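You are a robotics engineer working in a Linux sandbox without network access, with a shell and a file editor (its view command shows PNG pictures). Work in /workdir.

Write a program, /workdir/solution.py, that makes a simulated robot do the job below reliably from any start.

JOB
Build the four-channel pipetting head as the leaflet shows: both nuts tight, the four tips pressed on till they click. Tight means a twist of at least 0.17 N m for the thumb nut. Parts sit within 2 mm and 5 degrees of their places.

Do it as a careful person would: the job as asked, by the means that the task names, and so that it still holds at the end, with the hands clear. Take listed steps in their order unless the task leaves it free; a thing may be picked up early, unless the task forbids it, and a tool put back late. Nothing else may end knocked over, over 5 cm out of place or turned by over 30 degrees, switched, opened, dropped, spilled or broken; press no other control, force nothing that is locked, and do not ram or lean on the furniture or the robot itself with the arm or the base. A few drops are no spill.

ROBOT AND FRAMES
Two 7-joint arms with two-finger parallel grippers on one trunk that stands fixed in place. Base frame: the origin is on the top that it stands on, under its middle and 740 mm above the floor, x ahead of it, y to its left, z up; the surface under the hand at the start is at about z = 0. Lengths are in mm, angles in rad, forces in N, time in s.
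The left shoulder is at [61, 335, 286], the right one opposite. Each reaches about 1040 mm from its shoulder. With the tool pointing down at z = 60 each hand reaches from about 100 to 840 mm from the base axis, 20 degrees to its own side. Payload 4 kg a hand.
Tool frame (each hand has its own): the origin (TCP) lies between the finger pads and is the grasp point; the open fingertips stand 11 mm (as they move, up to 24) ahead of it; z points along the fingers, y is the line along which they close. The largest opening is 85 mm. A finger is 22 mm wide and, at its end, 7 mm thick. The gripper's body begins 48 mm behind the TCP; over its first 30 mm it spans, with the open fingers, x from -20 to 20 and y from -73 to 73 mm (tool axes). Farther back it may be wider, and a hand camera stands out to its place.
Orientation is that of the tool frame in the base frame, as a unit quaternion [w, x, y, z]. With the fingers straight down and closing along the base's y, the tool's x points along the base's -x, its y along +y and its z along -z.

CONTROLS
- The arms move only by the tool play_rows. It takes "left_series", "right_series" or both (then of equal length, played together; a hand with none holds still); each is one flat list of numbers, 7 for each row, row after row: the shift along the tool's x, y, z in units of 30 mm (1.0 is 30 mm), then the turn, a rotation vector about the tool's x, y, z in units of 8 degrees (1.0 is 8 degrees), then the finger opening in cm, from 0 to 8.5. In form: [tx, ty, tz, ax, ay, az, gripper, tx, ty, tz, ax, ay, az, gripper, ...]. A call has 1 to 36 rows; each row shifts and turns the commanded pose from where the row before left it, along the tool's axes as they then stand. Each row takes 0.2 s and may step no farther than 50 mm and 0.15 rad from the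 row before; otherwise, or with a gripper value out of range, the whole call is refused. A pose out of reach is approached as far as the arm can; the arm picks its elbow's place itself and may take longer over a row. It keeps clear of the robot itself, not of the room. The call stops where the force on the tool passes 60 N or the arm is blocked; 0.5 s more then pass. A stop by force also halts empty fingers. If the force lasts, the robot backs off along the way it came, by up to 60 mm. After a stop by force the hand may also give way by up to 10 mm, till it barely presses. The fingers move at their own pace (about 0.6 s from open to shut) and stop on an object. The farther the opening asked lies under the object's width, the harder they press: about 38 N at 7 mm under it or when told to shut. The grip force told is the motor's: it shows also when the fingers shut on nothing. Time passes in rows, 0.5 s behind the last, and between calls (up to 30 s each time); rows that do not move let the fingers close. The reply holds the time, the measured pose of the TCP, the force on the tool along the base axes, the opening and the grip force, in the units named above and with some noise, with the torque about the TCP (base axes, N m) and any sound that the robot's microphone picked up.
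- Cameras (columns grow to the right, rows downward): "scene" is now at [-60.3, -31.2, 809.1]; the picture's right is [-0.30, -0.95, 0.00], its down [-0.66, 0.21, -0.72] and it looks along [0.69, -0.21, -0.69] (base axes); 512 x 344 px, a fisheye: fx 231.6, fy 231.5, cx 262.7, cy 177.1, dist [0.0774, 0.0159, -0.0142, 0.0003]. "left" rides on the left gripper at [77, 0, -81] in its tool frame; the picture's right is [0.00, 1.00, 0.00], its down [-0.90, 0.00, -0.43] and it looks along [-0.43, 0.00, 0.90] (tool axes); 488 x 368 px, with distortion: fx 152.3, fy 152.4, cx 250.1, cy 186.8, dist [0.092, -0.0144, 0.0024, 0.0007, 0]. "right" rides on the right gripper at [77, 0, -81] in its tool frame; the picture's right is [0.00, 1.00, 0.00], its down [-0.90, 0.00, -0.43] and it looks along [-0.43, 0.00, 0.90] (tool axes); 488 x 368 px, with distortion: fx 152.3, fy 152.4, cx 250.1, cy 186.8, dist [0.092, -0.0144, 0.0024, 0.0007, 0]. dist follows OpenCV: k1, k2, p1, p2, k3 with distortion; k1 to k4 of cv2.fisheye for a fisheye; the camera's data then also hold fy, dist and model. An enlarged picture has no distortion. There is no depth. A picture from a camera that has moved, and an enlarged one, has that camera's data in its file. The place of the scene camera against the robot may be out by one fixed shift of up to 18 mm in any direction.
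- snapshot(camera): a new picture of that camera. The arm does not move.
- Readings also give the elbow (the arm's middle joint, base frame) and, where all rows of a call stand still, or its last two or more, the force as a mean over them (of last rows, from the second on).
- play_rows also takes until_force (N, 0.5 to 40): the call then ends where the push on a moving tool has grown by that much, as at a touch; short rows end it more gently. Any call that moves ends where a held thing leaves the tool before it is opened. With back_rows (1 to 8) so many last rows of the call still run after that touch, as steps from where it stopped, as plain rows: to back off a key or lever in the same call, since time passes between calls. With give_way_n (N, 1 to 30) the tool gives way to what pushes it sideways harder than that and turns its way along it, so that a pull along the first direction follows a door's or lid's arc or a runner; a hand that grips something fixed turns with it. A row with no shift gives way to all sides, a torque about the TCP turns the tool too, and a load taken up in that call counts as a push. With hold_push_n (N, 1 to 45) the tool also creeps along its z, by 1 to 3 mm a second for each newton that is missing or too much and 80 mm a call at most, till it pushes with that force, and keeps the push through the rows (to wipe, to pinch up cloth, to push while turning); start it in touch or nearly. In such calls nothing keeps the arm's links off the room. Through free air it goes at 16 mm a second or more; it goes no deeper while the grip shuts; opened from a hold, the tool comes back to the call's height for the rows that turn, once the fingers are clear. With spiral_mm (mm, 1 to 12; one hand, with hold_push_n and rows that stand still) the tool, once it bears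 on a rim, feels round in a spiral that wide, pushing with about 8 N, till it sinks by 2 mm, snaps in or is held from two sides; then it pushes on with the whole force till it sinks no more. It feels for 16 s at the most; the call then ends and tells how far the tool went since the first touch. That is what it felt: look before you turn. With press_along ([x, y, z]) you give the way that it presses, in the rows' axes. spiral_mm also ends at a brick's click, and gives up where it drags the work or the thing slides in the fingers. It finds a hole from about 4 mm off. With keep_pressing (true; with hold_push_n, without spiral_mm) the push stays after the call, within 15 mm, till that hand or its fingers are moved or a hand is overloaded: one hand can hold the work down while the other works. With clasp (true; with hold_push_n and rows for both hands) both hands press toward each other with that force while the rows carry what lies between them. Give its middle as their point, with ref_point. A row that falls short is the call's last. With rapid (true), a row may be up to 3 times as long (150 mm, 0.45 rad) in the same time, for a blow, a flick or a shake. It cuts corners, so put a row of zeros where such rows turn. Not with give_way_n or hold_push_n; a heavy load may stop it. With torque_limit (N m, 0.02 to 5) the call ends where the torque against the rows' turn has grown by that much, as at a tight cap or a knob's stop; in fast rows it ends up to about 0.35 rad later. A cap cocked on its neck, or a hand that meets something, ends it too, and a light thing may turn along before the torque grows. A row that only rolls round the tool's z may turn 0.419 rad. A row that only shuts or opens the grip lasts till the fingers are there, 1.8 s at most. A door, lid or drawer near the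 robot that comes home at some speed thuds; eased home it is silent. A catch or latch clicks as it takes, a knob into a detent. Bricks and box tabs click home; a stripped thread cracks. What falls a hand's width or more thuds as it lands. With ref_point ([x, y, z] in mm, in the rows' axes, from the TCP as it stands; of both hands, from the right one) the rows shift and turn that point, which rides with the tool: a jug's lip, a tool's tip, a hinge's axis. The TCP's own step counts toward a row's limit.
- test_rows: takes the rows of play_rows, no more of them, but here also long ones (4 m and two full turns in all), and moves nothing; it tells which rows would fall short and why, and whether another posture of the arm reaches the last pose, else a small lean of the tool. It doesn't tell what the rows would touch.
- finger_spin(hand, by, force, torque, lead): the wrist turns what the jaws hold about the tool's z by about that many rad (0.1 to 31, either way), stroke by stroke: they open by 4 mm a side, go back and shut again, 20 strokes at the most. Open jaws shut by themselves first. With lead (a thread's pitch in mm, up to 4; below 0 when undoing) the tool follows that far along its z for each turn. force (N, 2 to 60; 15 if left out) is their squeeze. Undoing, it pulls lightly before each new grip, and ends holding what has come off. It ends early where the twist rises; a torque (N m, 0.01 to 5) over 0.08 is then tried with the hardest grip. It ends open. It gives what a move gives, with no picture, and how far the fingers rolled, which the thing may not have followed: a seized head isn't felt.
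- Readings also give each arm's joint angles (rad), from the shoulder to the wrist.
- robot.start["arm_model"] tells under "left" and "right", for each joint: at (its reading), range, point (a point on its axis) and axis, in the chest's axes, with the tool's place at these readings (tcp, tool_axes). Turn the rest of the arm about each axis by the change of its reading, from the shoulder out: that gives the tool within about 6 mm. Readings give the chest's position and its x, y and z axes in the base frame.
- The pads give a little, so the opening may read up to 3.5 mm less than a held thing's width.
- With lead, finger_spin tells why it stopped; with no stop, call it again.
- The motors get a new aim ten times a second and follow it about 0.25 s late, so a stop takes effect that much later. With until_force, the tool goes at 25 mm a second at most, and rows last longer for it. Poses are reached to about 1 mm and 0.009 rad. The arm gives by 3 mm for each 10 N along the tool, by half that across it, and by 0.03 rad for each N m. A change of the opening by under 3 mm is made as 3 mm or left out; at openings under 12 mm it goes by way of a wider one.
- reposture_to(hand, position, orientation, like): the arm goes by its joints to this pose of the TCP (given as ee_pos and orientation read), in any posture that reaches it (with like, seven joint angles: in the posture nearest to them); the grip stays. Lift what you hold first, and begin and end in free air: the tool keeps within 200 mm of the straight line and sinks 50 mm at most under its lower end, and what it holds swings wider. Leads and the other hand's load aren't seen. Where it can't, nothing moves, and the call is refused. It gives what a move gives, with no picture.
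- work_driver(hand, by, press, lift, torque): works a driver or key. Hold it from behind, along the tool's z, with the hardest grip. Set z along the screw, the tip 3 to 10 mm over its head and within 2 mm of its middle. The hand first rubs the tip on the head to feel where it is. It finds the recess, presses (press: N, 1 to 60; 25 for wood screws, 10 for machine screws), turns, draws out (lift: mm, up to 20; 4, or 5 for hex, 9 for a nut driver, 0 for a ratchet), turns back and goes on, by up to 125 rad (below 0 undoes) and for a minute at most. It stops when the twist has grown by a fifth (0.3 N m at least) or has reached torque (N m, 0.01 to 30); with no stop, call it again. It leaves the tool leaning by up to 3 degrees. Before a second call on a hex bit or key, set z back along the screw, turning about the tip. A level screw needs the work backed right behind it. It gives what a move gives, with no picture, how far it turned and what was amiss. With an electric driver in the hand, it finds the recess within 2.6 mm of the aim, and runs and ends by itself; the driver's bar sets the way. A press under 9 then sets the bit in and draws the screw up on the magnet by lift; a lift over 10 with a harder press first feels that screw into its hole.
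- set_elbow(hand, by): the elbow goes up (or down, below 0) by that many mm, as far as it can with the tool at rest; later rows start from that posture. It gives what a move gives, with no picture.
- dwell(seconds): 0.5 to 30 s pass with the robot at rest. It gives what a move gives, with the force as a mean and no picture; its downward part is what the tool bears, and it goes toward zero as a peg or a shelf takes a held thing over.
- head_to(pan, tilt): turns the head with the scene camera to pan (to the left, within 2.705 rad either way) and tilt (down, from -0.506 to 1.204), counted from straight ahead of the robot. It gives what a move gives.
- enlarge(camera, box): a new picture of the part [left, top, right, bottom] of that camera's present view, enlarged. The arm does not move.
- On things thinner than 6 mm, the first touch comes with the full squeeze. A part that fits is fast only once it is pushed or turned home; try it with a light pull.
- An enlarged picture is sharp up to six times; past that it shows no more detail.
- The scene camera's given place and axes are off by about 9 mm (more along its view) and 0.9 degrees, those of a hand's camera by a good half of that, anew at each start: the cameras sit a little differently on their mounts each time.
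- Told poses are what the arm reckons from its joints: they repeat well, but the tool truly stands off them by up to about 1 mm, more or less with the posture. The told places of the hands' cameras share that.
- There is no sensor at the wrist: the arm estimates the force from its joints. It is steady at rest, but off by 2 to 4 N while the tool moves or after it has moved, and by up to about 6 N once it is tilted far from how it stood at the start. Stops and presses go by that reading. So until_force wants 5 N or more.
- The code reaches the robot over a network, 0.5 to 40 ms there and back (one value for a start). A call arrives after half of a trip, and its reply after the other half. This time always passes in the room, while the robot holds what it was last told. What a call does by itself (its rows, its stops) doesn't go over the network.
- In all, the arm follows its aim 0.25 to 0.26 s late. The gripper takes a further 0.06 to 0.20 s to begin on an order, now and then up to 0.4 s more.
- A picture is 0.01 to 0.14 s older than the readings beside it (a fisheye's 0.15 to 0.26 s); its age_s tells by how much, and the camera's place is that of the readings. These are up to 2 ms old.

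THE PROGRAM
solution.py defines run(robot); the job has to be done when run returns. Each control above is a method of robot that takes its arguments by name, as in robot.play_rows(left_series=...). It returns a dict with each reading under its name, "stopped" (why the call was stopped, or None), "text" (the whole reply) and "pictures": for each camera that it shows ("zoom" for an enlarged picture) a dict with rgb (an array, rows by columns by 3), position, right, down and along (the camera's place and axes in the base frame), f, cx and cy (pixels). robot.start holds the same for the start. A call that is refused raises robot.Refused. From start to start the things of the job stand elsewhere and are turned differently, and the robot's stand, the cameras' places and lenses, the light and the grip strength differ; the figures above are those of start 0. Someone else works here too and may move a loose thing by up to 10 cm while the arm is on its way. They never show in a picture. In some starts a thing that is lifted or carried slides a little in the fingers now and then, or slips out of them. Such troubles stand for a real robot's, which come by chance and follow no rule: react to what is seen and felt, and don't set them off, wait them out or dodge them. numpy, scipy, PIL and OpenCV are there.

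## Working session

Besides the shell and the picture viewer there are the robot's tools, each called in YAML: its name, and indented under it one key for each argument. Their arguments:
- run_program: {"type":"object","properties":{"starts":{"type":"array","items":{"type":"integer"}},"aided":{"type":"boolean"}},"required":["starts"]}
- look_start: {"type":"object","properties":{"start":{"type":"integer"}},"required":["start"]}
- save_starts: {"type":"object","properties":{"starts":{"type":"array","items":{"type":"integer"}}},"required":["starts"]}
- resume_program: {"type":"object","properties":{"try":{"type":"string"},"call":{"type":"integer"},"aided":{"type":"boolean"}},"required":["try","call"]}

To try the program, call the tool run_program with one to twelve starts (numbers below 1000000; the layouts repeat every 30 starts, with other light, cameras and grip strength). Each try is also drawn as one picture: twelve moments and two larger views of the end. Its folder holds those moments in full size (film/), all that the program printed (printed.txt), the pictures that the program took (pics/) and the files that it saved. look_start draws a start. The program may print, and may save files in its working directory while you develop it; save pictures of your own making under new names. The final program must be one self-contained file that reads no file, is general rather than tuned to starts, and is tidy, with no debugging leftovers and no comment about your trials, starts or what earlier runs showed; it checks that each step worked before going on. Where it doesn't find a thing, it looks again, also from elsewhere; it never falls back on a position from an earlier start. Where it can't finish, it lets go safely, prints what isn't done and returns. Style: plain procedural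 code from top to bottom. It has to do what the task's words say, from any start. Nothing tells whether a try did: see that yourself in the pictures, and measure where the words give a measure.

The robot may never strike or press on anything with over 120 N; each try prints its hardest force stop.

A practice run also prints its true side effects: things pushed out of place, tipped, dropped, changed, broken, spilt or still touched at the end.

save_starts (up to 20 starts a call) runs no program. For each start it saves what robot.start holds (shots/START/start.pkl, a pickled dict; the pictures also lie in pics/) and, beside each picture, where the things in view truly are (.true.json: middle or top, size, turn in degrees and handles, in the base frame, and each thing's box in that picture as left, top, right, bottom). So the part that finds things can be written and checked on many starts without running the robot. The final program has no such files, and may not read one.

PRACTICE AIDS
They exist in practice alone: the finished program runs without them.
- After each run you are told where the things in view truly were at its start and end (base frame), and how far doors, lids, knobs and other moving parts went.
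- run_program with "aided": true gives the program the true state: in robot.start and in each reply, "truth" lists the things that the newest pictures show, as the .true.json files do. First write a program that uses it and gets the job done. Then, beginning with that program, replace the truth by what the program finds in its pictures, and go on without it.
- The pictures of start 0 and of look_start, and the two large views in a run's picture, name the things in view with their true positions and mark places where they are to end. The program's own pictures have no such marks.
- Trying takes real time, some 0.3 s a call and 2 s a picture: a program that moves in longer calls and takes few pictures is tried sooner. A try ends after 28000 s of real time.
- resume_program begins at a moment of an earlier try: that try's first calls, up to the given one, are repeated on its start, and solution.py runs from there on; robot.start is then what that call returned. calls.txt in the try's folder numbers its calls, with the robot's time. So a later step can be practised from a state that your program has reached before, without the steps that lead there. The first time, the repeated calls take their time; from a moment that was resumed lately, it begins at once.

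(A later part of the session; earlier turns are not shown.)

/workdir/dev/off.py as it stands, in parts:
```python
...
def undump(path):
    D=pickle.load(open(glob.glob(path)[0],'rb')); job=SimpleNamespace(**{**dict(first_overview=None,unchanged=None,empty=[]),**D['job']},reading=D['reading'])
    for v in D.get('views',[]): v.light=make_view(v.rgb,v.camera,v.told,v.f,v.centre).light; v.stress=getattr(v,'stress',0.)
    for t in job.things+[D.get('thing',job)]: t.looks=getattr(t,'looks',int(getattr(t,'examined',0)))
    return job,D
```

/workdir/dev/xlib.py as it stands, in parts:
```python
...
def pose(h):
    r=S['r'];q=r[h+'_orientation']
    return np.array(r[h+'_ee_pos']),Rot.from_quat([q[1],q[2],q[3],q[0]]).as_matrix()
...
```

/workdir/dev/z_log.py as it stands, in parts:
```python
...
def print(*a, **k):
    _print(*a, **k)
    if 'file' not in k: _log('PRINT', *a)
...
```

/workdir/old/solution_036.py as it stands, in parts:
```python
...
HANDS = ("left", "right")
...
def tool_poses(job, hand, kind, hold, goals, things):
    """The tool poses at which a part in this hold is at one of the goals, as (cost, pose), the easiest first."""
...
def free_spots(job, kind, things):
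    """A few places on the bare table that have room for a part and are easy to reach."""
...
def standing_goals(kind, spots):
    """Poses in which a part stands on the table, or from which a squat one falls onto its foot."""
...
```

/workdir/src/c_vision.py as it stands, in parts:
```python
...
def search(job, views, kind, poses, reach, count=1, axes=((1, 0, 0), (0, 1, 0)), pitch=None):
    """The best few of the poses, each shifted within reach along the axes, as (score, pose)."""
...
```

```bash
cd /workdir && sed -n 545,600p solution.py; sed -n 786,905p solution.py
```

```text
def make_view(rgb, camera, told, f, centre):
    """A pinhole picture; told is the camera's pose as the robot reckons it, stress the extra weight of level edges."""
    light = cv2.GaussianBlur(np.log(np.arange(12, 268, dtype=np.float32))[rgb], (0, 0), 0.8)
    return SimpleNamespace(rgb=rgb, light=light, camera=camera, told=told, f=f, centre=np.array(centre, float),
                           hidden=np.zeros(rgb.shape[:2], np.uint8), maps={}, masked={}, stress=0.0)


def told_pose(picture):
    pose = np.eye(4)
    pose[:3] = np.transpose([picture[key] for key in ("right", "down", "along", "position")])
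    return frame(pose[:3, 3], turn_of(pose))


def camera_pose(job, view):
    return view.told @ job.correction[view.camera]


def project(job, view, points):
    local = apply(inverse(camera_pose(job, view)), points)
    return local[..., :2] / np.maximum(local[..., 2:], 1.0) * view.f + view.centre


def point_seen(job, view, pixel, height):
    """The point at this height that a pixel shows."""
    camera = camera_pose(job, view)
    ray = camera[:3, :3] @ [*(pixel - view.centre), view.f]
    return camera[:3, 3] + ray * (height - camera[2, 3]) / ray[2]


def pixel_size(job, view, point):
    return max(apply(inverse(camera_pose(job, view)), point)[2], 20.0) / view.f


def lens_matrix(f, fy, centre):
    return np.array([[f, 0, centre[0]], [0, fy, centre[1]], [0, 0, 1]])


def look_at(job, camera, point, width):
    """An enlarged picture, about so many mm wide around the point."""
    lens = job.lens[camera]
    eye = told_pose(lens) if camera == "scene" else measured(job, camera) @ job.mount[camera] @ job.correction[camera]
    local = np.maximum(apply(inverse(eye), point), [-np.inf, -np.inf, 20.0])
    model = cv2.fisheye if lens.get("model") == "fisheye" else cv2
    pixel = model.projectPoints(local.reshape(1, 1, 3), np.zeros(3), np.zeros(3),
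                                lens_matrix(lens["f"], lens.get("fy", lens["f"]), (lens["cx"], lens["cy"])),
                                np.array(lens.get("dist", [0] * 4), float))[0].ravel()
    size = np.array(lens["rgb"].shape[1::-1])
    half = np.clip(width / 2 * lens["f"] / size_of(local), size[0] / 14, size[1] / 2 - 1)
    pixel = np.clip(pixel, half, size - half)
    box = [float(edge) for edge in (*(pixel - half), *(pixel + half))]
    picture = job.robot.enlarge(camera=camera, box=box)["pictures"]["zoom"]
    told = told_pose(picture)
    if camera in HANDS:  # The hand moves by its own readings, so its camera is placed by them too.
        told[:3, 3] = job.reading[camera + "_ee_pos"] - told[:3, :3] @ inverse(job.mount[camera])[:3, 3]
    return make_view(picture["rgb"], camera, told, picture["f"], (picture["cx"], picture["cy"]))


def scores(job, views, kind, pose, shifts=np.zeros((1, 3)), blur=1.0, balance=0.0):
    """How well the pictures show the thing, by its edges and its colour, from 0 to 1, for each shift of the pose.
    With a balance of 1 its ends count as much as its long sides, so that mere stripes score nothing."""
    total = 0.0
    for view in views:
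        points, normals, _ = placed_outline(job, view, kind, pose, 1.5 + 1.5 * blur)
        double = np.column_stack([normals[:, 0] ** 2 - normals[:, 1] ** 2, 2 * normals[:, 0] * normals[:, 1]])
        weights = 1 + view.stress * normals[:, 1:] ** 2 - balance * double @ double.mean(axis=0)[:, None]
        seen = sample(job, view, "edges", blur, points + shifts[:, None])
        edges = np.einsum("spk,pk->s", seen, double * weights / weights.sum())
        tint = sample(job, view, kind, blur, apply(pose, body_points(kind)) + shifts[:, None]).mean(axis=1)
        shown = np.maximum(sample(job, view, "open", blur, points[::3] + shifts[:, None]).mean(axis=1), 0.7)
        total += edges / shown * (0.3 + 0.7 * np.minimum(1.3 * tint / shown, 1))
    return total / len(views)


def search(job, views, kind, poses, reach, count=1, axes=((1, 0, 0), (0, 1, 0)), pitch=None):
    """The best few of the poses, each shifted within reach along the axes, as (score, pose)."""
    size = min(pixel_size(job, view, poses[0][:3, 3]) for view in views)
    pitch = pitch or max(size, reach / 14)
    marks = np.arange(-np.ceil(reach / pitch), np.ceil(reach / pitch) + 1) * pitch
    shifts = np.array(list(product(marks, repeat=len(axes)))) @ np.array(axes, float)
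    shifts = shifts[size_of(shifts) <= reach + pitch / 2]
    found, blur = [], float(max(1, round(0.6 * pitch / size)))
    for pose in poses:
        merit = np.concatenate([scores(job, views, kind, pose, shifts[first:first + 3000], blur)
                                for first in range(0, len(shifts), 3000)])
        for _ in range(min(count, 3)):
            found.append((float(merit.max()), shifted(pose, shifts[merit.argmax()])))
            merit[size_of(shifts - shifts[merit.argmax()]) < 4 * pitch] = 0
    return best_first(found)[:count]


def nearest_edges(view, pixels, normals, shade, reach):
    """How far along each normal the picture's edge lies, in pixels, and how much that is to be trusted."""
    marks = np.arange(-reach - 1, reach + 1.01, 0.5)
    strip = 0
    for aside in (-1.5, 0, 1.5):
        spots = (pixels + aside * normals[:, ::-1] * [1, -1])[:, None] + marks[:, None] * normals[:, None]
        strip += cv2.remap(view.light, spots.astype(np.float32), None, cv2.INTER_CUBIC, None, cv2.BORDER_REPLICATE) / 3
    change = strip[:, 2:] - strip[:, :-2]
    strength = np.where(shade[:, None] * change.sum(axis=2) < 0, 0, size_of(change))
    left, middle, right = strength[:, :-2], strength[:, 1:-1], strength[:, 2:]
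    nearness = np.exp(-0.85 * (marks[2:-2] / reach) ** 2)
    merit = np.where((middle > left) & (middle >= right), np.sqrt(middle) * nearness, 0)
    pick = np.arange(len(pixels)), merit.argmax(axis=1)
    offset = marks[2:-2][pick[1]] + (left - right)[pick] / np.minimum((left - 2 * middle + right)[pick], -1e-9) / 4
    inside = np.all((pixels > 3) & (pixels < np.array(view.hidden.shape[::-1]) - 4), axis=1)
    inside[inside] = view.hidden[tuple(pixels[inside].astype(int).T[::-1])] == 0
    trust = inside * (merit[pick] > 0) * (middle[pick] > 0.02) * np.minimum(middle[pick] / 0.08, 1)
    return np.where(trust > 0, offset, 0), trust


def fit(job, views, kind, pose, free, reaches=(5, 3, 2, 2), calibrate=False):
    """Fits the pose to the pictures' edges and gives (score, pose). free lists the twists (shift, turn about the
    thing's middle) allowed, each as long as it is likely to be. With calibrate, the camera's place is fitted too."""
    free = np.array(free, float).reshape(-1, 6)
    mount = np.diag([8, 8, 8, 0.012, 0.012, 0.012]) if calibrate else np.zeros((0, 6))
    total = np.zeros(len(free) + len(mount))
    for reach in reaches:
        slopes, offsets, trusts = [], [], []
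        pivot = middle_of(kind, pose) if kind in PLACES else pose[:3, 3]
        for view in views:
            points, normals, shade = placed_outline(job, view, kind, pose)
            pixels = project(job, view, points)
            offset, trust = nearest_edges(view, pixels, normals, shade, reach)
            camera = camera_pose(job, view)
            flows = [twist[:3] + np.cross(twist[3:], points - pivot) for twist in free]
            flows += [-camera[:3, :3] @ twist[:3] - np.cross(camera[:3, :3] @ twist[3:], points - camera[:3, 3])
                      for twist in mount]
            moved = project(job, view, points + 1e-3 * np.array(flows))
            slopes.append(((moved - pixels) * normals).sum(axis=2).T / 1e-3)
            offsets.append(offset)
            trusts.append(trust)
        slope, offset, trust = np.vstack(slopes), np.concatenate(offsets), np.concatenate(trusts)
        change = np.zeros(len(total))
        for _ in range(8):
            weight = trust / (1 + ((offset - slope @ change) / max(0.6, reach / 4)) ** 2)
            change = np.linalg.solve(slope.T @ (slope * weight[:, None]) + 4 * np.eye(len(total)),
                                     slope.T @ (weight * offset) - 4 * total)
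        total += change
        twist = change[:len(free)] @ free
        pose = frame(pivot + twist[:3], twist[3:]) @ shifted(pose, -pivot)
        if calibrate:
            twist = change[len(free):] @ mount
            job.correction[views[0].camera] = job.correction[views[0].camera] @ frame(twist[:3], twist[3:])
    return float(scores(job, views, kind, pose)[0]), pose


def twists(shifts=(), turns=()):
    return [[*shift, 0, 0, 0] for shift in shifts] + [[0, 0, 0, *turn] for turn in turns]


SLIDE = twists([(5, 0, 0), (0, 5, 0)])
SLIDE_AND_TURN = SLIDE + twists(turns=[(0, 0, 0.1)])
ANY_WAY = twists(5 * np.eye(3), 0.2 * np.eye(3))


def best_first(entries):
    return sorted(entries, key=lambda entry: -entry[0])


def best_of(entries):
    return max(entries, key=lambda entry: entry[0], default=(0.0, None))


# ---------------------------------------------------------------- finding the things

def find_flat(job, view, kind, centre, reach, height=0.0, free=SLIDE_AND_TURN):
    """The best match of a flat thing, turned any way, as (score, pose)."""
    poses = [frame((centre[0], centre[1], height), (0, 0, yaw)) for yaw in np.arange(0, np.pi, 0.07)]
    rough = search(job, [view], kind, poses, reach, 20, pitch=7.0)
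    near = [search(job, [view], kind, [pose @ spin(yaw) for yaw in (-0.03, 0, 0.03)], 9, pitch=1.5)[0]
            for _, pose in rough]
    return best_of(fit(job, [view], kind, pose, free) for _, pose in best_first(near)[:4])


def hide_known(job, view, things):
```

```bash
cd /workdir && cat > /tmp/cal.py <<'EOF'
import glob,re,numpy as np
for f in sorted(glob.glob('runs/*/log.txt')):
    L=[l for l in open(f) if ' calib ' in l]
    out=[]
    for l in L:
        m=re.search(r'calib (\w+) ([\d.]+) \[(.*?)\] ([-\d.]+) \[(.*?)\] \[(.*?)\]',l)
        if m:
            h=float(m[4]); e=(h+np.radians(2.5))%np.radians(5)-np.radians(2.5)
            out.append('%s %.2f h %7.2f err %5.1f mrad  c %s r %s'%(m[1][0],float(m[2]),np.degrees(h),e*1000,np.array(m[5].split(),float).round(1),np.array(m[6].split(),float).round(0)))
    if out: print(f[5:-8].ljust(13),' | '.join(out))
EOF
python3 /tmp/cal.py | tail -70; ls runs/*/dbg/*calib.pkl | wc -l
```

```text
022_start31   l 0.72 h  -90.33 err  -5.8 mrad  c [-2.5 -3.5  0.8] r [-3.  9.  3.] | r 0.77 h  -90.08 err  -1.4 mrad  c [-3.4 -0.   2.6] r [-3. -1.  0.]
022_start32   l 0.67 h  -89.69 err   5.4 mrad  c [ 1.3 -0.2 -6.7] r [-4.  6.  3.] | r 0.80 h  -89.63 err   6.4 mrad  c [-4.3 -2.9  9.4] r [2. 9. 3.]
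022_start33   l 0.70 h  -90.23 err  -4.0 mrad  c [ 4.5 -5.6  1.9] r [-4.  0.  1.] | r 0.65 h  -89.62 err   6.6 mrad  c [-2.8  7.6 17.5] r [-9. 18. -1.]
022_start34   l 0.78 h  -89.47 err   9.2 mrad  c [-5.8  3.1  1.8] r [7. 0. 4.] | r 0.77 h  -90.11 err  -1.9 mrad  c [ 0.1 -4.8  9.5] r [-12.   7.   4.]
022_start35   l 0.77 h  -89.30 err  12.3 mrad  c [-4.   2.3 -0.8] r [-0.  1. -2.] | r 0.74 h  -89.79 err   3.6 mrad  c [-0.5  3.2  4. ] r [ 4. -5. -1.]
022_start36   l 0.69 h  -89.94 err   1.0 mrad  c [ 4.4  1.  -3.1] r [-4.  5.  4.] | r 0.71 h  -90.12 err  -2.1 mrad  c [-2.2  0.1 -6.8] r [-5.  1. -0.]
022_start37   l 0.59 h  -89.59 err   7.1 mrad  c [ 1.7 -3.7  2.5] r [-12.  -2.  -2.] | r 0.71 h  -90.45 err  -7.8 mrad  c [ 5.7 -1.8 -3.6] r [-5. -1.  1.]
022_start38   l 0.69 h  -90.32 err  -5.6 mrad  c [ 2.5 -1.7 -6.8] r [-5.  1.  2.] | r 0.71 h  -90.48 err  -8.3 mrad  c [-0.2  0.6 -1.7] r [-3.  7.  2.]
022_start40   l 0.69 h  -89.97 err   0.5 mrad  c [-0.8  6.6  5.1] r [-6.  9.  6.] | r 0.68 h  -90.28 err  -4.9 mrad  c [ 1.6  1.9 -2.3] r [1. 2. 3.]
027_start30   l 0.78 h  -90.11 err  -2.0 mrad  c [-1.2 -0.7 -5.6] r [-4.  1.  2.] | r 0.72 h  -90.00 err  -0.0 mrad  c [-0.2  2.8 -0.3] r [-3. -1.  1.]
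027_start37   l 0.59 h  -89.60 err   7.0 mrad  c [ 2.  -3.3  2.5] r [-10.  -3.  -3.] | r 0.72 h  -90.36 err  -6.2 mrad  c [ 5.5 -1.9 -3.7] r [-5. -0.  0.]
027_start39   l 0.76 h  -89.97 err   0.5 mrad  c [ 2.3  1.4 11.7] r [-4. -2. -4.] | r 0.77 h  -89.87 err   2.3 mrad  c [1.8 0.2 2.8] r [-7. -7. -3.]
027_start41   l 0.75 h  -89.91 err   1.6 mrad  c [2.5 1.  0.1] r [-3. -8. -4.] | r 0.76 h  -89.36 err  11.1 mrad  c [ 6.9 -3.8  5.1] r [-5.  6.  3.]
027_start42   l 0.78 h  -89.63 err   6.4 mrad  c [-3.   0.4 13.4] r [0. 1. 5.] | r 0.73 h  -89.83 err   2.9 mrad  c [ 2.9  1.4 -0.8] r [-6.  6.  1.]
027_start43   l 0.76 h  -90.00 err  -0.0 mrad  c [ 3.4  0.9 -0. ] r [ 1. -5.  1.] | r 0.78 h  -90.23 err  -4.0 mrad  c [-2.3 -5.1  4.7] r [ 1. -1. -2.]
027_start44   l 0.67 h  -89.91 err   1.5 mrad  c [ 1.7 -1.8  1. ] r [-4.  1.  1.] | r 0.80 h  -90.04 err  -0.7 mrad  c [-2.  -3.1 10.6] r [ 3. -3. -1.]
027_start45   l 0.64 h  -90.37 err  -6.5 mrad  c [-2.4 -3.3  2.8] r [ 6.  0. -1.] | r 0.74 h  -89.71 err   5.1 mrad  c [ 0.8  1.8 -2.7] r [-6.  9.  2.]
027_start46   l 0.70 h  -89.91 err   1.5 mrad  c [  2.4   1.7 -10.6] r [-5.  7.  4.] | r 0.71 h  -89.85 err   2.6 mrad  c [-0.2  2.6 -6. ] r [-7. -1. -1.]
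027_start47   l 0.74 h  -45.54 err  -9.4 mrad  c [ 2.6  1.6 12.1] r [ 7. -1. -1.] | r 0.76 h  -44.67 err   5.7 mrad  c [-3.1  5.   2.3] r [-8. -2. -1.]
027_start48   l 0.76 h  -90.31 err  -5.4 mrad  c [ 0.9 -2.1  0.1] r [-6.  1.  2.] | r 0.72 h  -89.49 err   8.9 mrad  c [-0.5 -3.2 -9.6] r [-11.  -3.  -3.]
027_start49   l 0.72 h  -89.59 err   7.1 mrad  c [ 3.   1.5 -3.9] r [2. 5. 2.] | r 0.68 h  -89.79 err   3.7 mrad  c [2.9 0.7 1.5] r [-3.  3.  0.]
028_start39   l 0.76 h  -90.11 err  -2.0 mrad  c [ 2.4  1.4 11.5] r [-4. -3. -1.] | r 0.78 h  -89.79 err   3.6 mrad  c [ 1.8 -0.2  2.7] r [-8. -7. -4.]
028_start41   l 0.75 h  -89.93 err   1.2 mrad  c [2.4 1.3 0.1] r [-2. -7. -4.] | r 0.76 h  -89.32 err  11.9 mrad  c [ 7.  -4.1  5.3] r [-6.  6.  3.]
028_start42   l 0.78 h  -89.50 err   8.7 mrad  c [-3.3  0.7 13.2] r [1. 2. 3.] | r 0.73 h  -90.10 err  -1.8 mrad  c [ 2.9  1.1 -0.8] r [-7.  4.  6.]
028_start43   l 0.76 h  -90.01 err  -0.1 mrad  c [ 3.5  0.7 -0.1] r [ 0. -5.  1.] | r 0.78 h  -90.36 err  -6.2 mrad  c [-2.5 -5.7  4.8] r [-1. -1. -0.]
028_start44   l 0.67 h  -89.90 err   1.8 mrad  c [ 1.7 -1.9  1. ] r [-4.  1.  0.] | r 0.80 h  -90.23 err  -4.0 mrad  c [-1.7 -3.1 10.6] r [ 3. -4.  2.]
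028_start45   l 0.64 h  -90.42 err  -7.4 mrad  c [-2.4 -3.1  2.8] r [ 7.  0. -0.] | r 0.74 h  -89.87 err   2.3 mrad  c [ 1.1  1.8 -2.6] r [-6.  8.  4.]
028_start46   l 0.70 h  -89.91 err   1.5 mrad  c [  2.5   1.8 -10.6] r [-5.  7.  4.] | r 0.70 h  -89.95 err   0.9 mrad  c [-0.2  2.5 -6. ] r [-7. -2.  0.]
028_start47   l 0.74 h  -45.62 err -10.9 mrad  c [ 2.5  1.6 12.1] r [ 7. -1.  0.] | r 0.76 h  -44.68 err   5.5 mrad  c [-2.8  4.9  2.3] r [-8. -4. -1.]
028_start49   l 0.72 h  -89.63 err   6.5 mrad  c [ 3.2  1.5 -3.7] r [3. 4. 3.] | r 0.69 h  -89.90 err   1.7 mrad  c [2.8 0.7 1.5] r [-3.  3.  3.]
029_start74   l 0.78 h  -89.48 err   9.1 mrad  c [ 2.9 -6.4  6.8] r [-10.   5.  -1.] | r 0.77 h  -90.12 err  -2.1 mrad  c [ 0.6  0.6 -5.2] r [6. 2. 1.]
029_start76   l 0.60 h  -90.61 err -10.7 mrad  c [ 4.4 -1.9 10.4] r [5. 3. 2.] | r 0.69 h  -90.33 err  -5.8 mrad  c [4.3 4.  0.8] r [1. 6. 1.]
030_start69   l 0.73 h  -90.03 err  -0.5 mrad  c [ 0.6 -3.5  3.3] r [ 1. -7. -4.] | r 0.72 h  -89.69 err   5.5 mrad  c [ 0.7  3.7 16.2] r [-2.  3.  1.]
030_start71   l 0.77 h  -89.71 err   5.0 mrad  c [ 0.5 -2.3 -3.9] r [ 4.  0. -1.] | r 0.73 h  -89.89 err   2.0 mrad  c [-1.   1.4 -5.2] r [-5. -2.  0.]
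030_start72   l 0.79 h  -90.09 err  -1.5 mrad  c [-3.2  0.6 -1.7] r [-3.  7.  4.] | r 0.73 h  -89.93 err   1.3 mrad  c [ 0.5 -2.6 -3.8] r [6. 1. 1.]
030_start73   l 0.75 h  -90.44 err  -7.7 mrad  c [1.1 1.7 4.8] r [ 0. -1. -1.] | r 0.72 h  -90.24 err  -4.2 mrad  c [3.3 1.3 7.1] r [ 6. -4.  6.]
030_start74   l 0.78 h  -89.71 err   5.0 mrad  c [ 3.  -6.   6.6] r [-9.  4.  3.] | r 0.77 h  -90.07 err  -1.2 mrad  c [ 0.6 -0.5 -5.6] r [ 2.  2. -0.]
030_start75   l 0.75 h  -89.82 err   3.2 mrad  c [ 2.7  7.6 10.7] r [-1.  2. -2.] | r 0.73 h  -90.15 err  -2.6 mrad  c [ 3.3 -2.6 13.7] r [-13.   0.   1.]
030_start76   l 0.60 h  -90.58 err -10.1 mrad  c [ 4.4 -2.4 10.5] r [3. 3. 2.] | r 0.70 h  -90.44 err  -7.6 mrad  c [5.  3.9 0.7] r [1. 3. 2.]
030_start77   l 0.74 h  -45.23 err  -4.0 mrad  c [-3.2 -1.8 -0.4] r [-2. -5. -3.] | r 0.76 h  -45.34 err  -6.0 mrad  c [-3.9 -1.1  5.2] r [7. 1. 2.]
031_start20   l 0.77 h  -89.60 err   7.0 mrad  c [ 0.8 -3.  21.3] r [3. 3. 2.] | r 0.75 h  -89.64 err   6.2 mrad  c [-4.6 -0.   3.7] r [11.  4. -4.]
031_start21   l 0.59 h  -89.73 err   4.8 mrad  c [2.5 5.4 4.8] r [-4. -1. -1.] | r 0.76 h  -90.34 err  -5.9 mrad  c [-3.1 -5.8  1.3] r [-2.  9.  5.]
031_start22   l 0.72 h  -89.85 err   2.6 mrad  c [ 2.  -1.6  9.6] r [4. 3. 3.] | r 0.75 h  -89.38 err  10.9 mrad  c [ 1.8  5.4 -5.8] r [-1.  1.  1.]
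031_start23   l 0.72 h  -89.92 err   1.4 mrad  c [2.4 2.4 5.4] r [-6.  0.  3.] | r 0.75 h  -90.41 err  -7.2 mrad  c [ 4.  -0.5 -5. ] r [-6. -9.  1.]
031_start24   l 0.75 h  -89.92 err   1.4 mrad  c [-1.5  1.2  1.8] r [ 2. -4.  3.] | r 0.73 h  -90.42 err  -7.4 mrad  c [ 2.6 -0.3 12. ] r [-10.   1.   0.]
032_start102  l 0.75 h  -89.82 err   3.1 mrad  c [ 0.5  2.5 -5.4] r [ 4.  1. -2.] | r 0.65 h  -90.31 err  -5.4 mrad  c [ 3.7 -0.9 -6.4] r [ 6. -0.  1.]
032_start103  l 0.71 h  -90.44 err  -7.7 mrad  c [ 6.8 -1.8 -0.2] r [3. 0. 1.] | r 0.76 h  -89.58 err   7.4 mrad  c [-0.9 -2.6  1.7] r [-10.   1.  -1.]
032_start104  l 0.63 h  -90.21 err  -3.6 mrad  c [-3.4  6.4 -4. ] r [1. 2. 1.] | r 0.70 h  -90.19 err  -3.3 mrad  c [-0.2  3.2 -3.8] r [-0. 10.  7.]
032_start105  l 0.75 h  -90.18 err  -3.2 mrad  c [-7.1  3.6 -3. ] r [-8. -1.  0.] | r 0.69 h  -89.88 err   2.1 mrad  c [ 2.5 -0.7 -1.8] r [-7.  7.  5.]
032_start106  l 0.77 h  -90.15 err  -2.6 mrad  c [ 2.4 -0.9 10.5] r [-3. -9. -6.] | r 0.71 h  -90.03 err  -0.6 mrad  c [-1.  -1.6 -3. ] r [-0.  1.  1.]
032_start107  l 0.71 h  -44.99 err   0.2 mrad  c [ 3.9 -1.2 14.8] r [3. 4. 3.] | r 0.76 h  -44.89 err   1.9 mrad  c [ 0.7 -4.1 -4.4] r [-4.  8.  6.]
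032_start91   l 0.71 h  -90.16 err  -2.8 mrad  c [-4.  -3.4  1.1] r [ 2.  4. -1.] | r 0.70 h  -90.40 err  -6.9 mrad  c [ 1.7 -3.  -0.1] r [ 5. -2.  1.]
032_start92   l 0.75 h  -90.29 err  -5.1 mrad  c [ 0.2  2.  -1.9] r [0. 0. 0.] | r 0.74 h  -89.82 err   3.2 mrad  c [-0.1  2.5 12. ] r [ 3. -0. -2.]
033_start120  l 0.73 h  -89.83 err   2.9 mrad  c [-3.  -1.5 -3.8] r [ 6.  9. -2.] | r 0.74 h  -89.47 err   9.3 mrad  c [10.6  5.2  4.9] r [-8.  5.  2.]
033_start124  l 0.69 h  -90.09 err  -1.5 mrad  c [1.4 5.4 3.8] r [-6. -4. -2.] | r 0.68 h  -90.25 err  -4.3 mrad  c [ 6.5  3.7 -8.1] r [-0.  4.  9.]
033_start126  l 0.61 h  -89.90 err   1.7 mrad  c [-4.4 -3.4  8.5] r [ 7.  2. -1.] | r 0.75 h  -89.81 err   3.4 mrad  c [ 1.6  0.9 -0. ] r [-3. -4.  2.]
033_start127  l 0.65 h  -89.62 err   6.6 mrad  c [ 3.6  1.  -2.6] r [-1.  7.  5.] | r 0.78 h  -89.75 err   4.4 mrad  c [-4.  -3.   9.1] r [-3.  8.  2.]
033_start129  l 0.75 h  -89.51 err   8.5 mrad  c [-6.9  5.   0.4] r [ 1.  3. -3.] | r 0.75 h  -89.59 err   7.2 mrad  c [-0.3  0.2  7.3] r [-4.  4.  1.]
033_start131  l 0.65 h  -90.15 err  -2.7 mrad  c [ 6.   0.7 -0.7] r [12.  9.  5.] | r 0.72 h  -90.71 err -12.4 mrad  c [ 5.3 -3.2  1.3] r [ 4. -2. -2.]
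033_start138  l 0.77 h  -90.12 err  -2.1 mrad  c [-2.7 -3.   0.9] r [-8.  1.  0.] | r 0.70 h  -90.02 err  -0.3 mrad  c [ -2.6   5.1 -15.9] r [5. 8. 3.]
033_start139  l 0.74 h  -89.85 err   2.7 mrad  c [ 2.1  3.5 10.3] r [-1. -5. -4.] | r 0.74 h  -90.13 err  -2.3 mrad  c [1.6 1.9 2.1] r [-8.  0. -1.]
034_start153  l 0.77 h  -90.00 err  -0.0 mrad  c [ 5.3 -5.8 -4.9] r [-3. -2.  1.] | r 0.77 h  -89.49 err   8.9 mrad  c [-4.2  4.  -9.2] r [-1. 11.  6.]
034_start155  l 0.73 h  -90.18 err  -3.1 mrad  c [ -1.9   2.2 -10.8] r [-2. -0.  1.] | r 0.78 h  -90.18 err  -3.1 mrad  c [0.7 1.4 2. ] r [4. 9. 4.]
034_start158  l 0.66 h  -89.51 err   8.5 mrad  c [ 1.8  3.8 -1.7] r [-6. -4. -3.] | r 0.70 h  -90.66 err -11.5 mrad  c [ 0.6 -5.4  2.4] r [-8.  3.  3.]
034_start160  l 0.58 h  -89.77 err   4.1 mrad  c [-3.6  0.4 -0.9] r [-3.  5.  2.] | r 0.70 h  -90.26 err  -4.5 mrad  c [ 1.7 -0.4 -2.9] r [ 4. -4. -2.]
034_start170  l 0.70 h  -90.20 err  -3.4 mrad  c [ 3.3  9.5 16. ] r [ 11. -10.  -5.] | r 0.76 h  -90.31 err  -5.4 mrad  c [5.2 2.3 3. ] r [-1. -5. -4.]
034_start171  l 0.74 h  -90.25 err  -4.3 mrad  c [ 4.1 -1.2  2.6] r [-3.  4.  3.] | r 0.75 h  -89.64 err   6.3 mrad  c [ 0.1  3.2 -0.4] r [-5.  1. -2.]
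034_start173  l 0.64 h  -89.84 err   2.8 mrad  c [ 5.4 -0.8  0.9] r [1. 3. 2.] | r 0.64 h  -90.28 err  -4.8 mrad  c [ 1.3 -1.1 -6.2] r [-4. -3. -2.]
034_start174  l 0.76 h  -89.79 err   3.7 mrad  c [-4.6 -0.7  5.5] r [4. 5. 4.] | r 0.76 h  -90.10 err  -1.8 mrad  c [ 1.4 -0.4  3.9] r [-8. -5. -2.]
038_start204  l 0.81 h  -90.08 err  -1.4 mrad  c [ 0.1 -5.5  1.7] r [10.  4.  1.] | r 0.80 h  -91.24 err -21.7 mrad  c [ 3.  -0.4 -6.2] r [ 7. -2. -1.]
152
```

```bash
cd /workdir && cat dev/off.py | head -40; ls runs/038_start204/dbg | tail -12; nproc; free -g | head -2; cat dev/ed.py
```

```text
# offline harness
import glob,pickle,sys,time,os
for f in sorted(glob.glob('/workdir/src/*.py')): exec(compile(open(f).read(),f,'exec'))
np.set_printoptions(precision=2,suppress=True,linewidth=200)
def overlay(job,view,items,scale=1.0,gamma=.7):
    im=cv2.resize((255*(view.rgb/255.)**gamma).astype('u1'),None,fx=scale,fy=scale,interpolation=cv2.INTER_CUBIC)
    for kind,pose in items:
        if kind in ('table','robot','stand'): continue
        P=placed_outline(job,view,kind,pose,4)[0]
        for u,v in (project(job,view,P)+.5)*scale-.5:
            if 0<=u<im.shape[1]-1 and 0<=v<im.shape[0]-1: im[int(v):int(v)+2,int(u):int(u)+2]=(255,0,255)
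    return im
def load(n):
    L=pickle.load(open(glob.glob(f'/workdir/runs/01[56]_start{n}/survey.pkl')[0],'rb'))
    job=SimpleNamespace(reading=L['reading'],things=[],correction={c:np.eye(4) for c in ('scene','left','right')},table_colour={},aim={},opening={h:40 for h in HANDS},held=None)
    view=stitch([make_view(t['rgb'],'scene',told_pose(t),t['f'],(t['cx'],t['cy'])) for t in L['tiles']])
    note_table_colour(job,[view])
    add_thing(job,'table',np.eye(4));add_thing(job,'robot',np.eye(4))
    return L,job,view
def undump(path):
    D=pickle.load(open(glob.glob(path)[0],'rb')); job=SimpleNamespace(**{**dict(first_overview=None,unchanged=None,empty=[]),**D['job']},reading=D['reading'])
    for v in D.get('views',[]): v.light=make_view(v.rgb,v.camera,v.told,v.f,v.centre).light; v.stress=getattr(v,'stress',0.)
    for t in job.things+[D.get('thing',job)]: t.looks=getattr(t,'looks',int(getattr(t,'examined',0)))
    return job,D
019_held.jpg
019_held.pkl
020_held.jpg
020_held.pkl
021_held.jpg
021_held.pkl
022_held.jpg
022_held.pkl
023_held.jpg
023_held.pkl
024_held.jpg
024_held.pkl
2
               total        used        free      shared  buff/cache   available
Mem:               3           0           3           0           0           3
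def sub(f,a,b,c=1):
    s=open(f).read(); assert a in s,(f,a); open(f,'w').write(s.replace(a,b,c))
def between(f,start,end,new):
    s=open(f).read(); i=s.index(start); j=s.index(end,i) if end else len(s); open(f,'w').write(s[:i]+new+s[j:])
A,B,C,D,E_,F,G=['/workdir/src/'+n for n in('a_head.py','b_motion.py','c_vision.py','d_survey.py','e_plan.py','f_handle.py','g_run.py')]
```

```bash
cd /workdir && cat > dev/e32.py <<'EOF'
exec(open('dev/off.py').read())
job,D=undump('runs/038_start204/dbg/024_held.pkl')
held=job.held
t=time.time(); spots=free_spots(job,'guide',job.things); print('spots',np.array(spots),time.time()-t)
print([(t.kind,t.pose[:3,3].round()) for t in job.things if t.kind in('wall','leaflet','rack','stand','base')])
goals=standing_goals('guide',spots)
if goals:
  for h in HANDS:
    ch=tool_poses(job,h,'guide',held.hold,goals,job.things); print(h,len(ch),[(round(c,1),p[:3,3].round()) for c,p in ch[:5]])
EOF
python3 dev/e32.py; sed -n 1000,1053p old/solution_036.py; sed -n 200,227p old/solution_036.py
```

```text
spots [[ 450.41 -571.52    0.  ]
 [ 550.41 -572.67    0.  ]
 [ 585.5   301.98    0.  ]
 [ 350.13 -595.36    0.  ]
 [ 250.43 -569.21    0.  ]] 0.039540767669677734
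[('base', array([ 330., -145.,    0.])), ('leaflet', array([ 529., -242.,    4.])), ('wall', array([ 746., -144.,    0.])), ('stand', array([486., 129.,   0.])), ('rack', array([263., 130.,   0.])), ('rack', array([ 389., -355.,    0.]))]
left 0 []
right 0 []
    return found


def missing(job):
    counts = {"rack": 2, **{kind: len(places) for kind, places in PLACES.items()}}
    return [kind for kind, count in counts.items() if len(things_of(job, kind)) < count]


def is_free(job, kind, pose):
    """Whether a thing could be there: over the table and not within something else."""
    over_table = np.all(np.abs(apply(inverse(things_of(job, "base")[0].pose), pose[:3, 3])[:2]) < TABLE_REACH)
    others = [thing for thing in job.things if thing.kind != "rack" or kind not in IN_RACK]
    return over_table and gaps(others, pose[None], part_balls(kind, np.eye(4)) * [1, 1, 1, 0]).min() > -2.5


def take_best(job, view, candidates, least):
    """Notes the best of the (score, kind, pose), as far as things are missing and nothing else explains them.
    A place counts for less each time that a closer look has shown nothing there."""
    weighed = [(score - 0.1 * sum(size_of(middle_of(kind, pose) - place) < 30 for place in job.empty), kind, pose)
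               for score, kind, pose in candidates]
    for score, kind, pose in best_first(weighed):
        if kind in missing(job) and min(score, scores(job, [view], kind, pose)[0]) > least:
            if is_free(job, kind, pose) and not is_unchanged(job, part_balls(kind, pose)[:, :3]):
                hide(job, view, add_thing(job, kind, pose, view.camera))


def find_missing(job, view, least):
    """Looks in a picture for all the things that are not accounted for. A round part needs the least score given."""
    hide_known(job, view, job.things)
    centre = point_seen(job, view, np.array(view.hidden.shape[::-1]) / 2, 0)
    reach = 520 if view.camera == "scene" else 130
    for kind in [kind for kind in PLATE_HOLES if kind in missing(job)]:
        score, pose = find_flat(job, view, kind, centre, reach, ON_STAND)
        take_best(job, view, [(score, kind, pose)], 0.4)
    for guide, clamp in product(things_of(job, "guide"), things_of(job, "clamp")):
        apart = (clamp.pose - guide.pose)[:3, 3]
        if size_of(apart) < 70 and not things_of(job, "stand"):
            add_thing(job, "stand", shifted(guide.pose, apart / 2 - ON_STAND * UP), view.camera)
    base = things_of(job, "base")[0].pose
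    for around in apply(base, [(-280, 0, 0), (280, 0, 0)]) if view.camera == "scene" else [centre]:
        if "rack" in missing(job):
            score, pose = find_flat(job, view, "rack", around, min(reach, 240))
            take_best(job, view, [(score, "rack", pose)], 0.42)
    stored = [(kind, rack.pose @ frame((x, y, foot))) for kind, foot in IN_RACK.items() if kind in missing(job)
              for rack in things_of(job, "rack") for x, y in RACK_PLACES]
    take_best(job, view, [(score, kind, pose) for kind, place in stored
                          for score, pose in search(job, [view], kind, [place], 2.5)], 0.3)
    for kinds in (("ring", "nut", "tip"), ("cylinder", "piston")):
        points = corners_in(job, view)
        take_best(job, view, [candidate for kind in kinds if kind in missing(job)
                              for candidate in round_candidates(job, view, kind, points)], least)


# ---------------------------------------------------------------- choosing grips and places


def add_thing(job, kind, pose, seen_by=None):
    """Notes a thing. A loose one is noted with the camera that saw it, a fixed or mounted one without."""
    thing = SimpleNamespace(kind=kind, pose=right_way_up(kind, pose), seen_by=seen_by, solids=SOLIDS[kind], looks=0)
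    job.things.append(thing)
    return thing


def lose(job, thing):
    """Strikes a thing off the list, and notes where to look for it first."""
    job.things = [other for other in job.things if other is not thing]
    job.lost_at = thing.pose[:3, 3]


def doubt(job, thing):
    """Strikes off a thing that may never have been there, so that the next search rather finds it elsewhere."""
    job.empty.append(middle_of(thing.kind, thing.pose))
    lose(job, thing)


def things_of(job, kind):
    return [thing for thing in job.things if thing.kind == kind]


def loose(job, kind):
    return [thing for thing in things_of(job, kind) if thing.seen_by]
```

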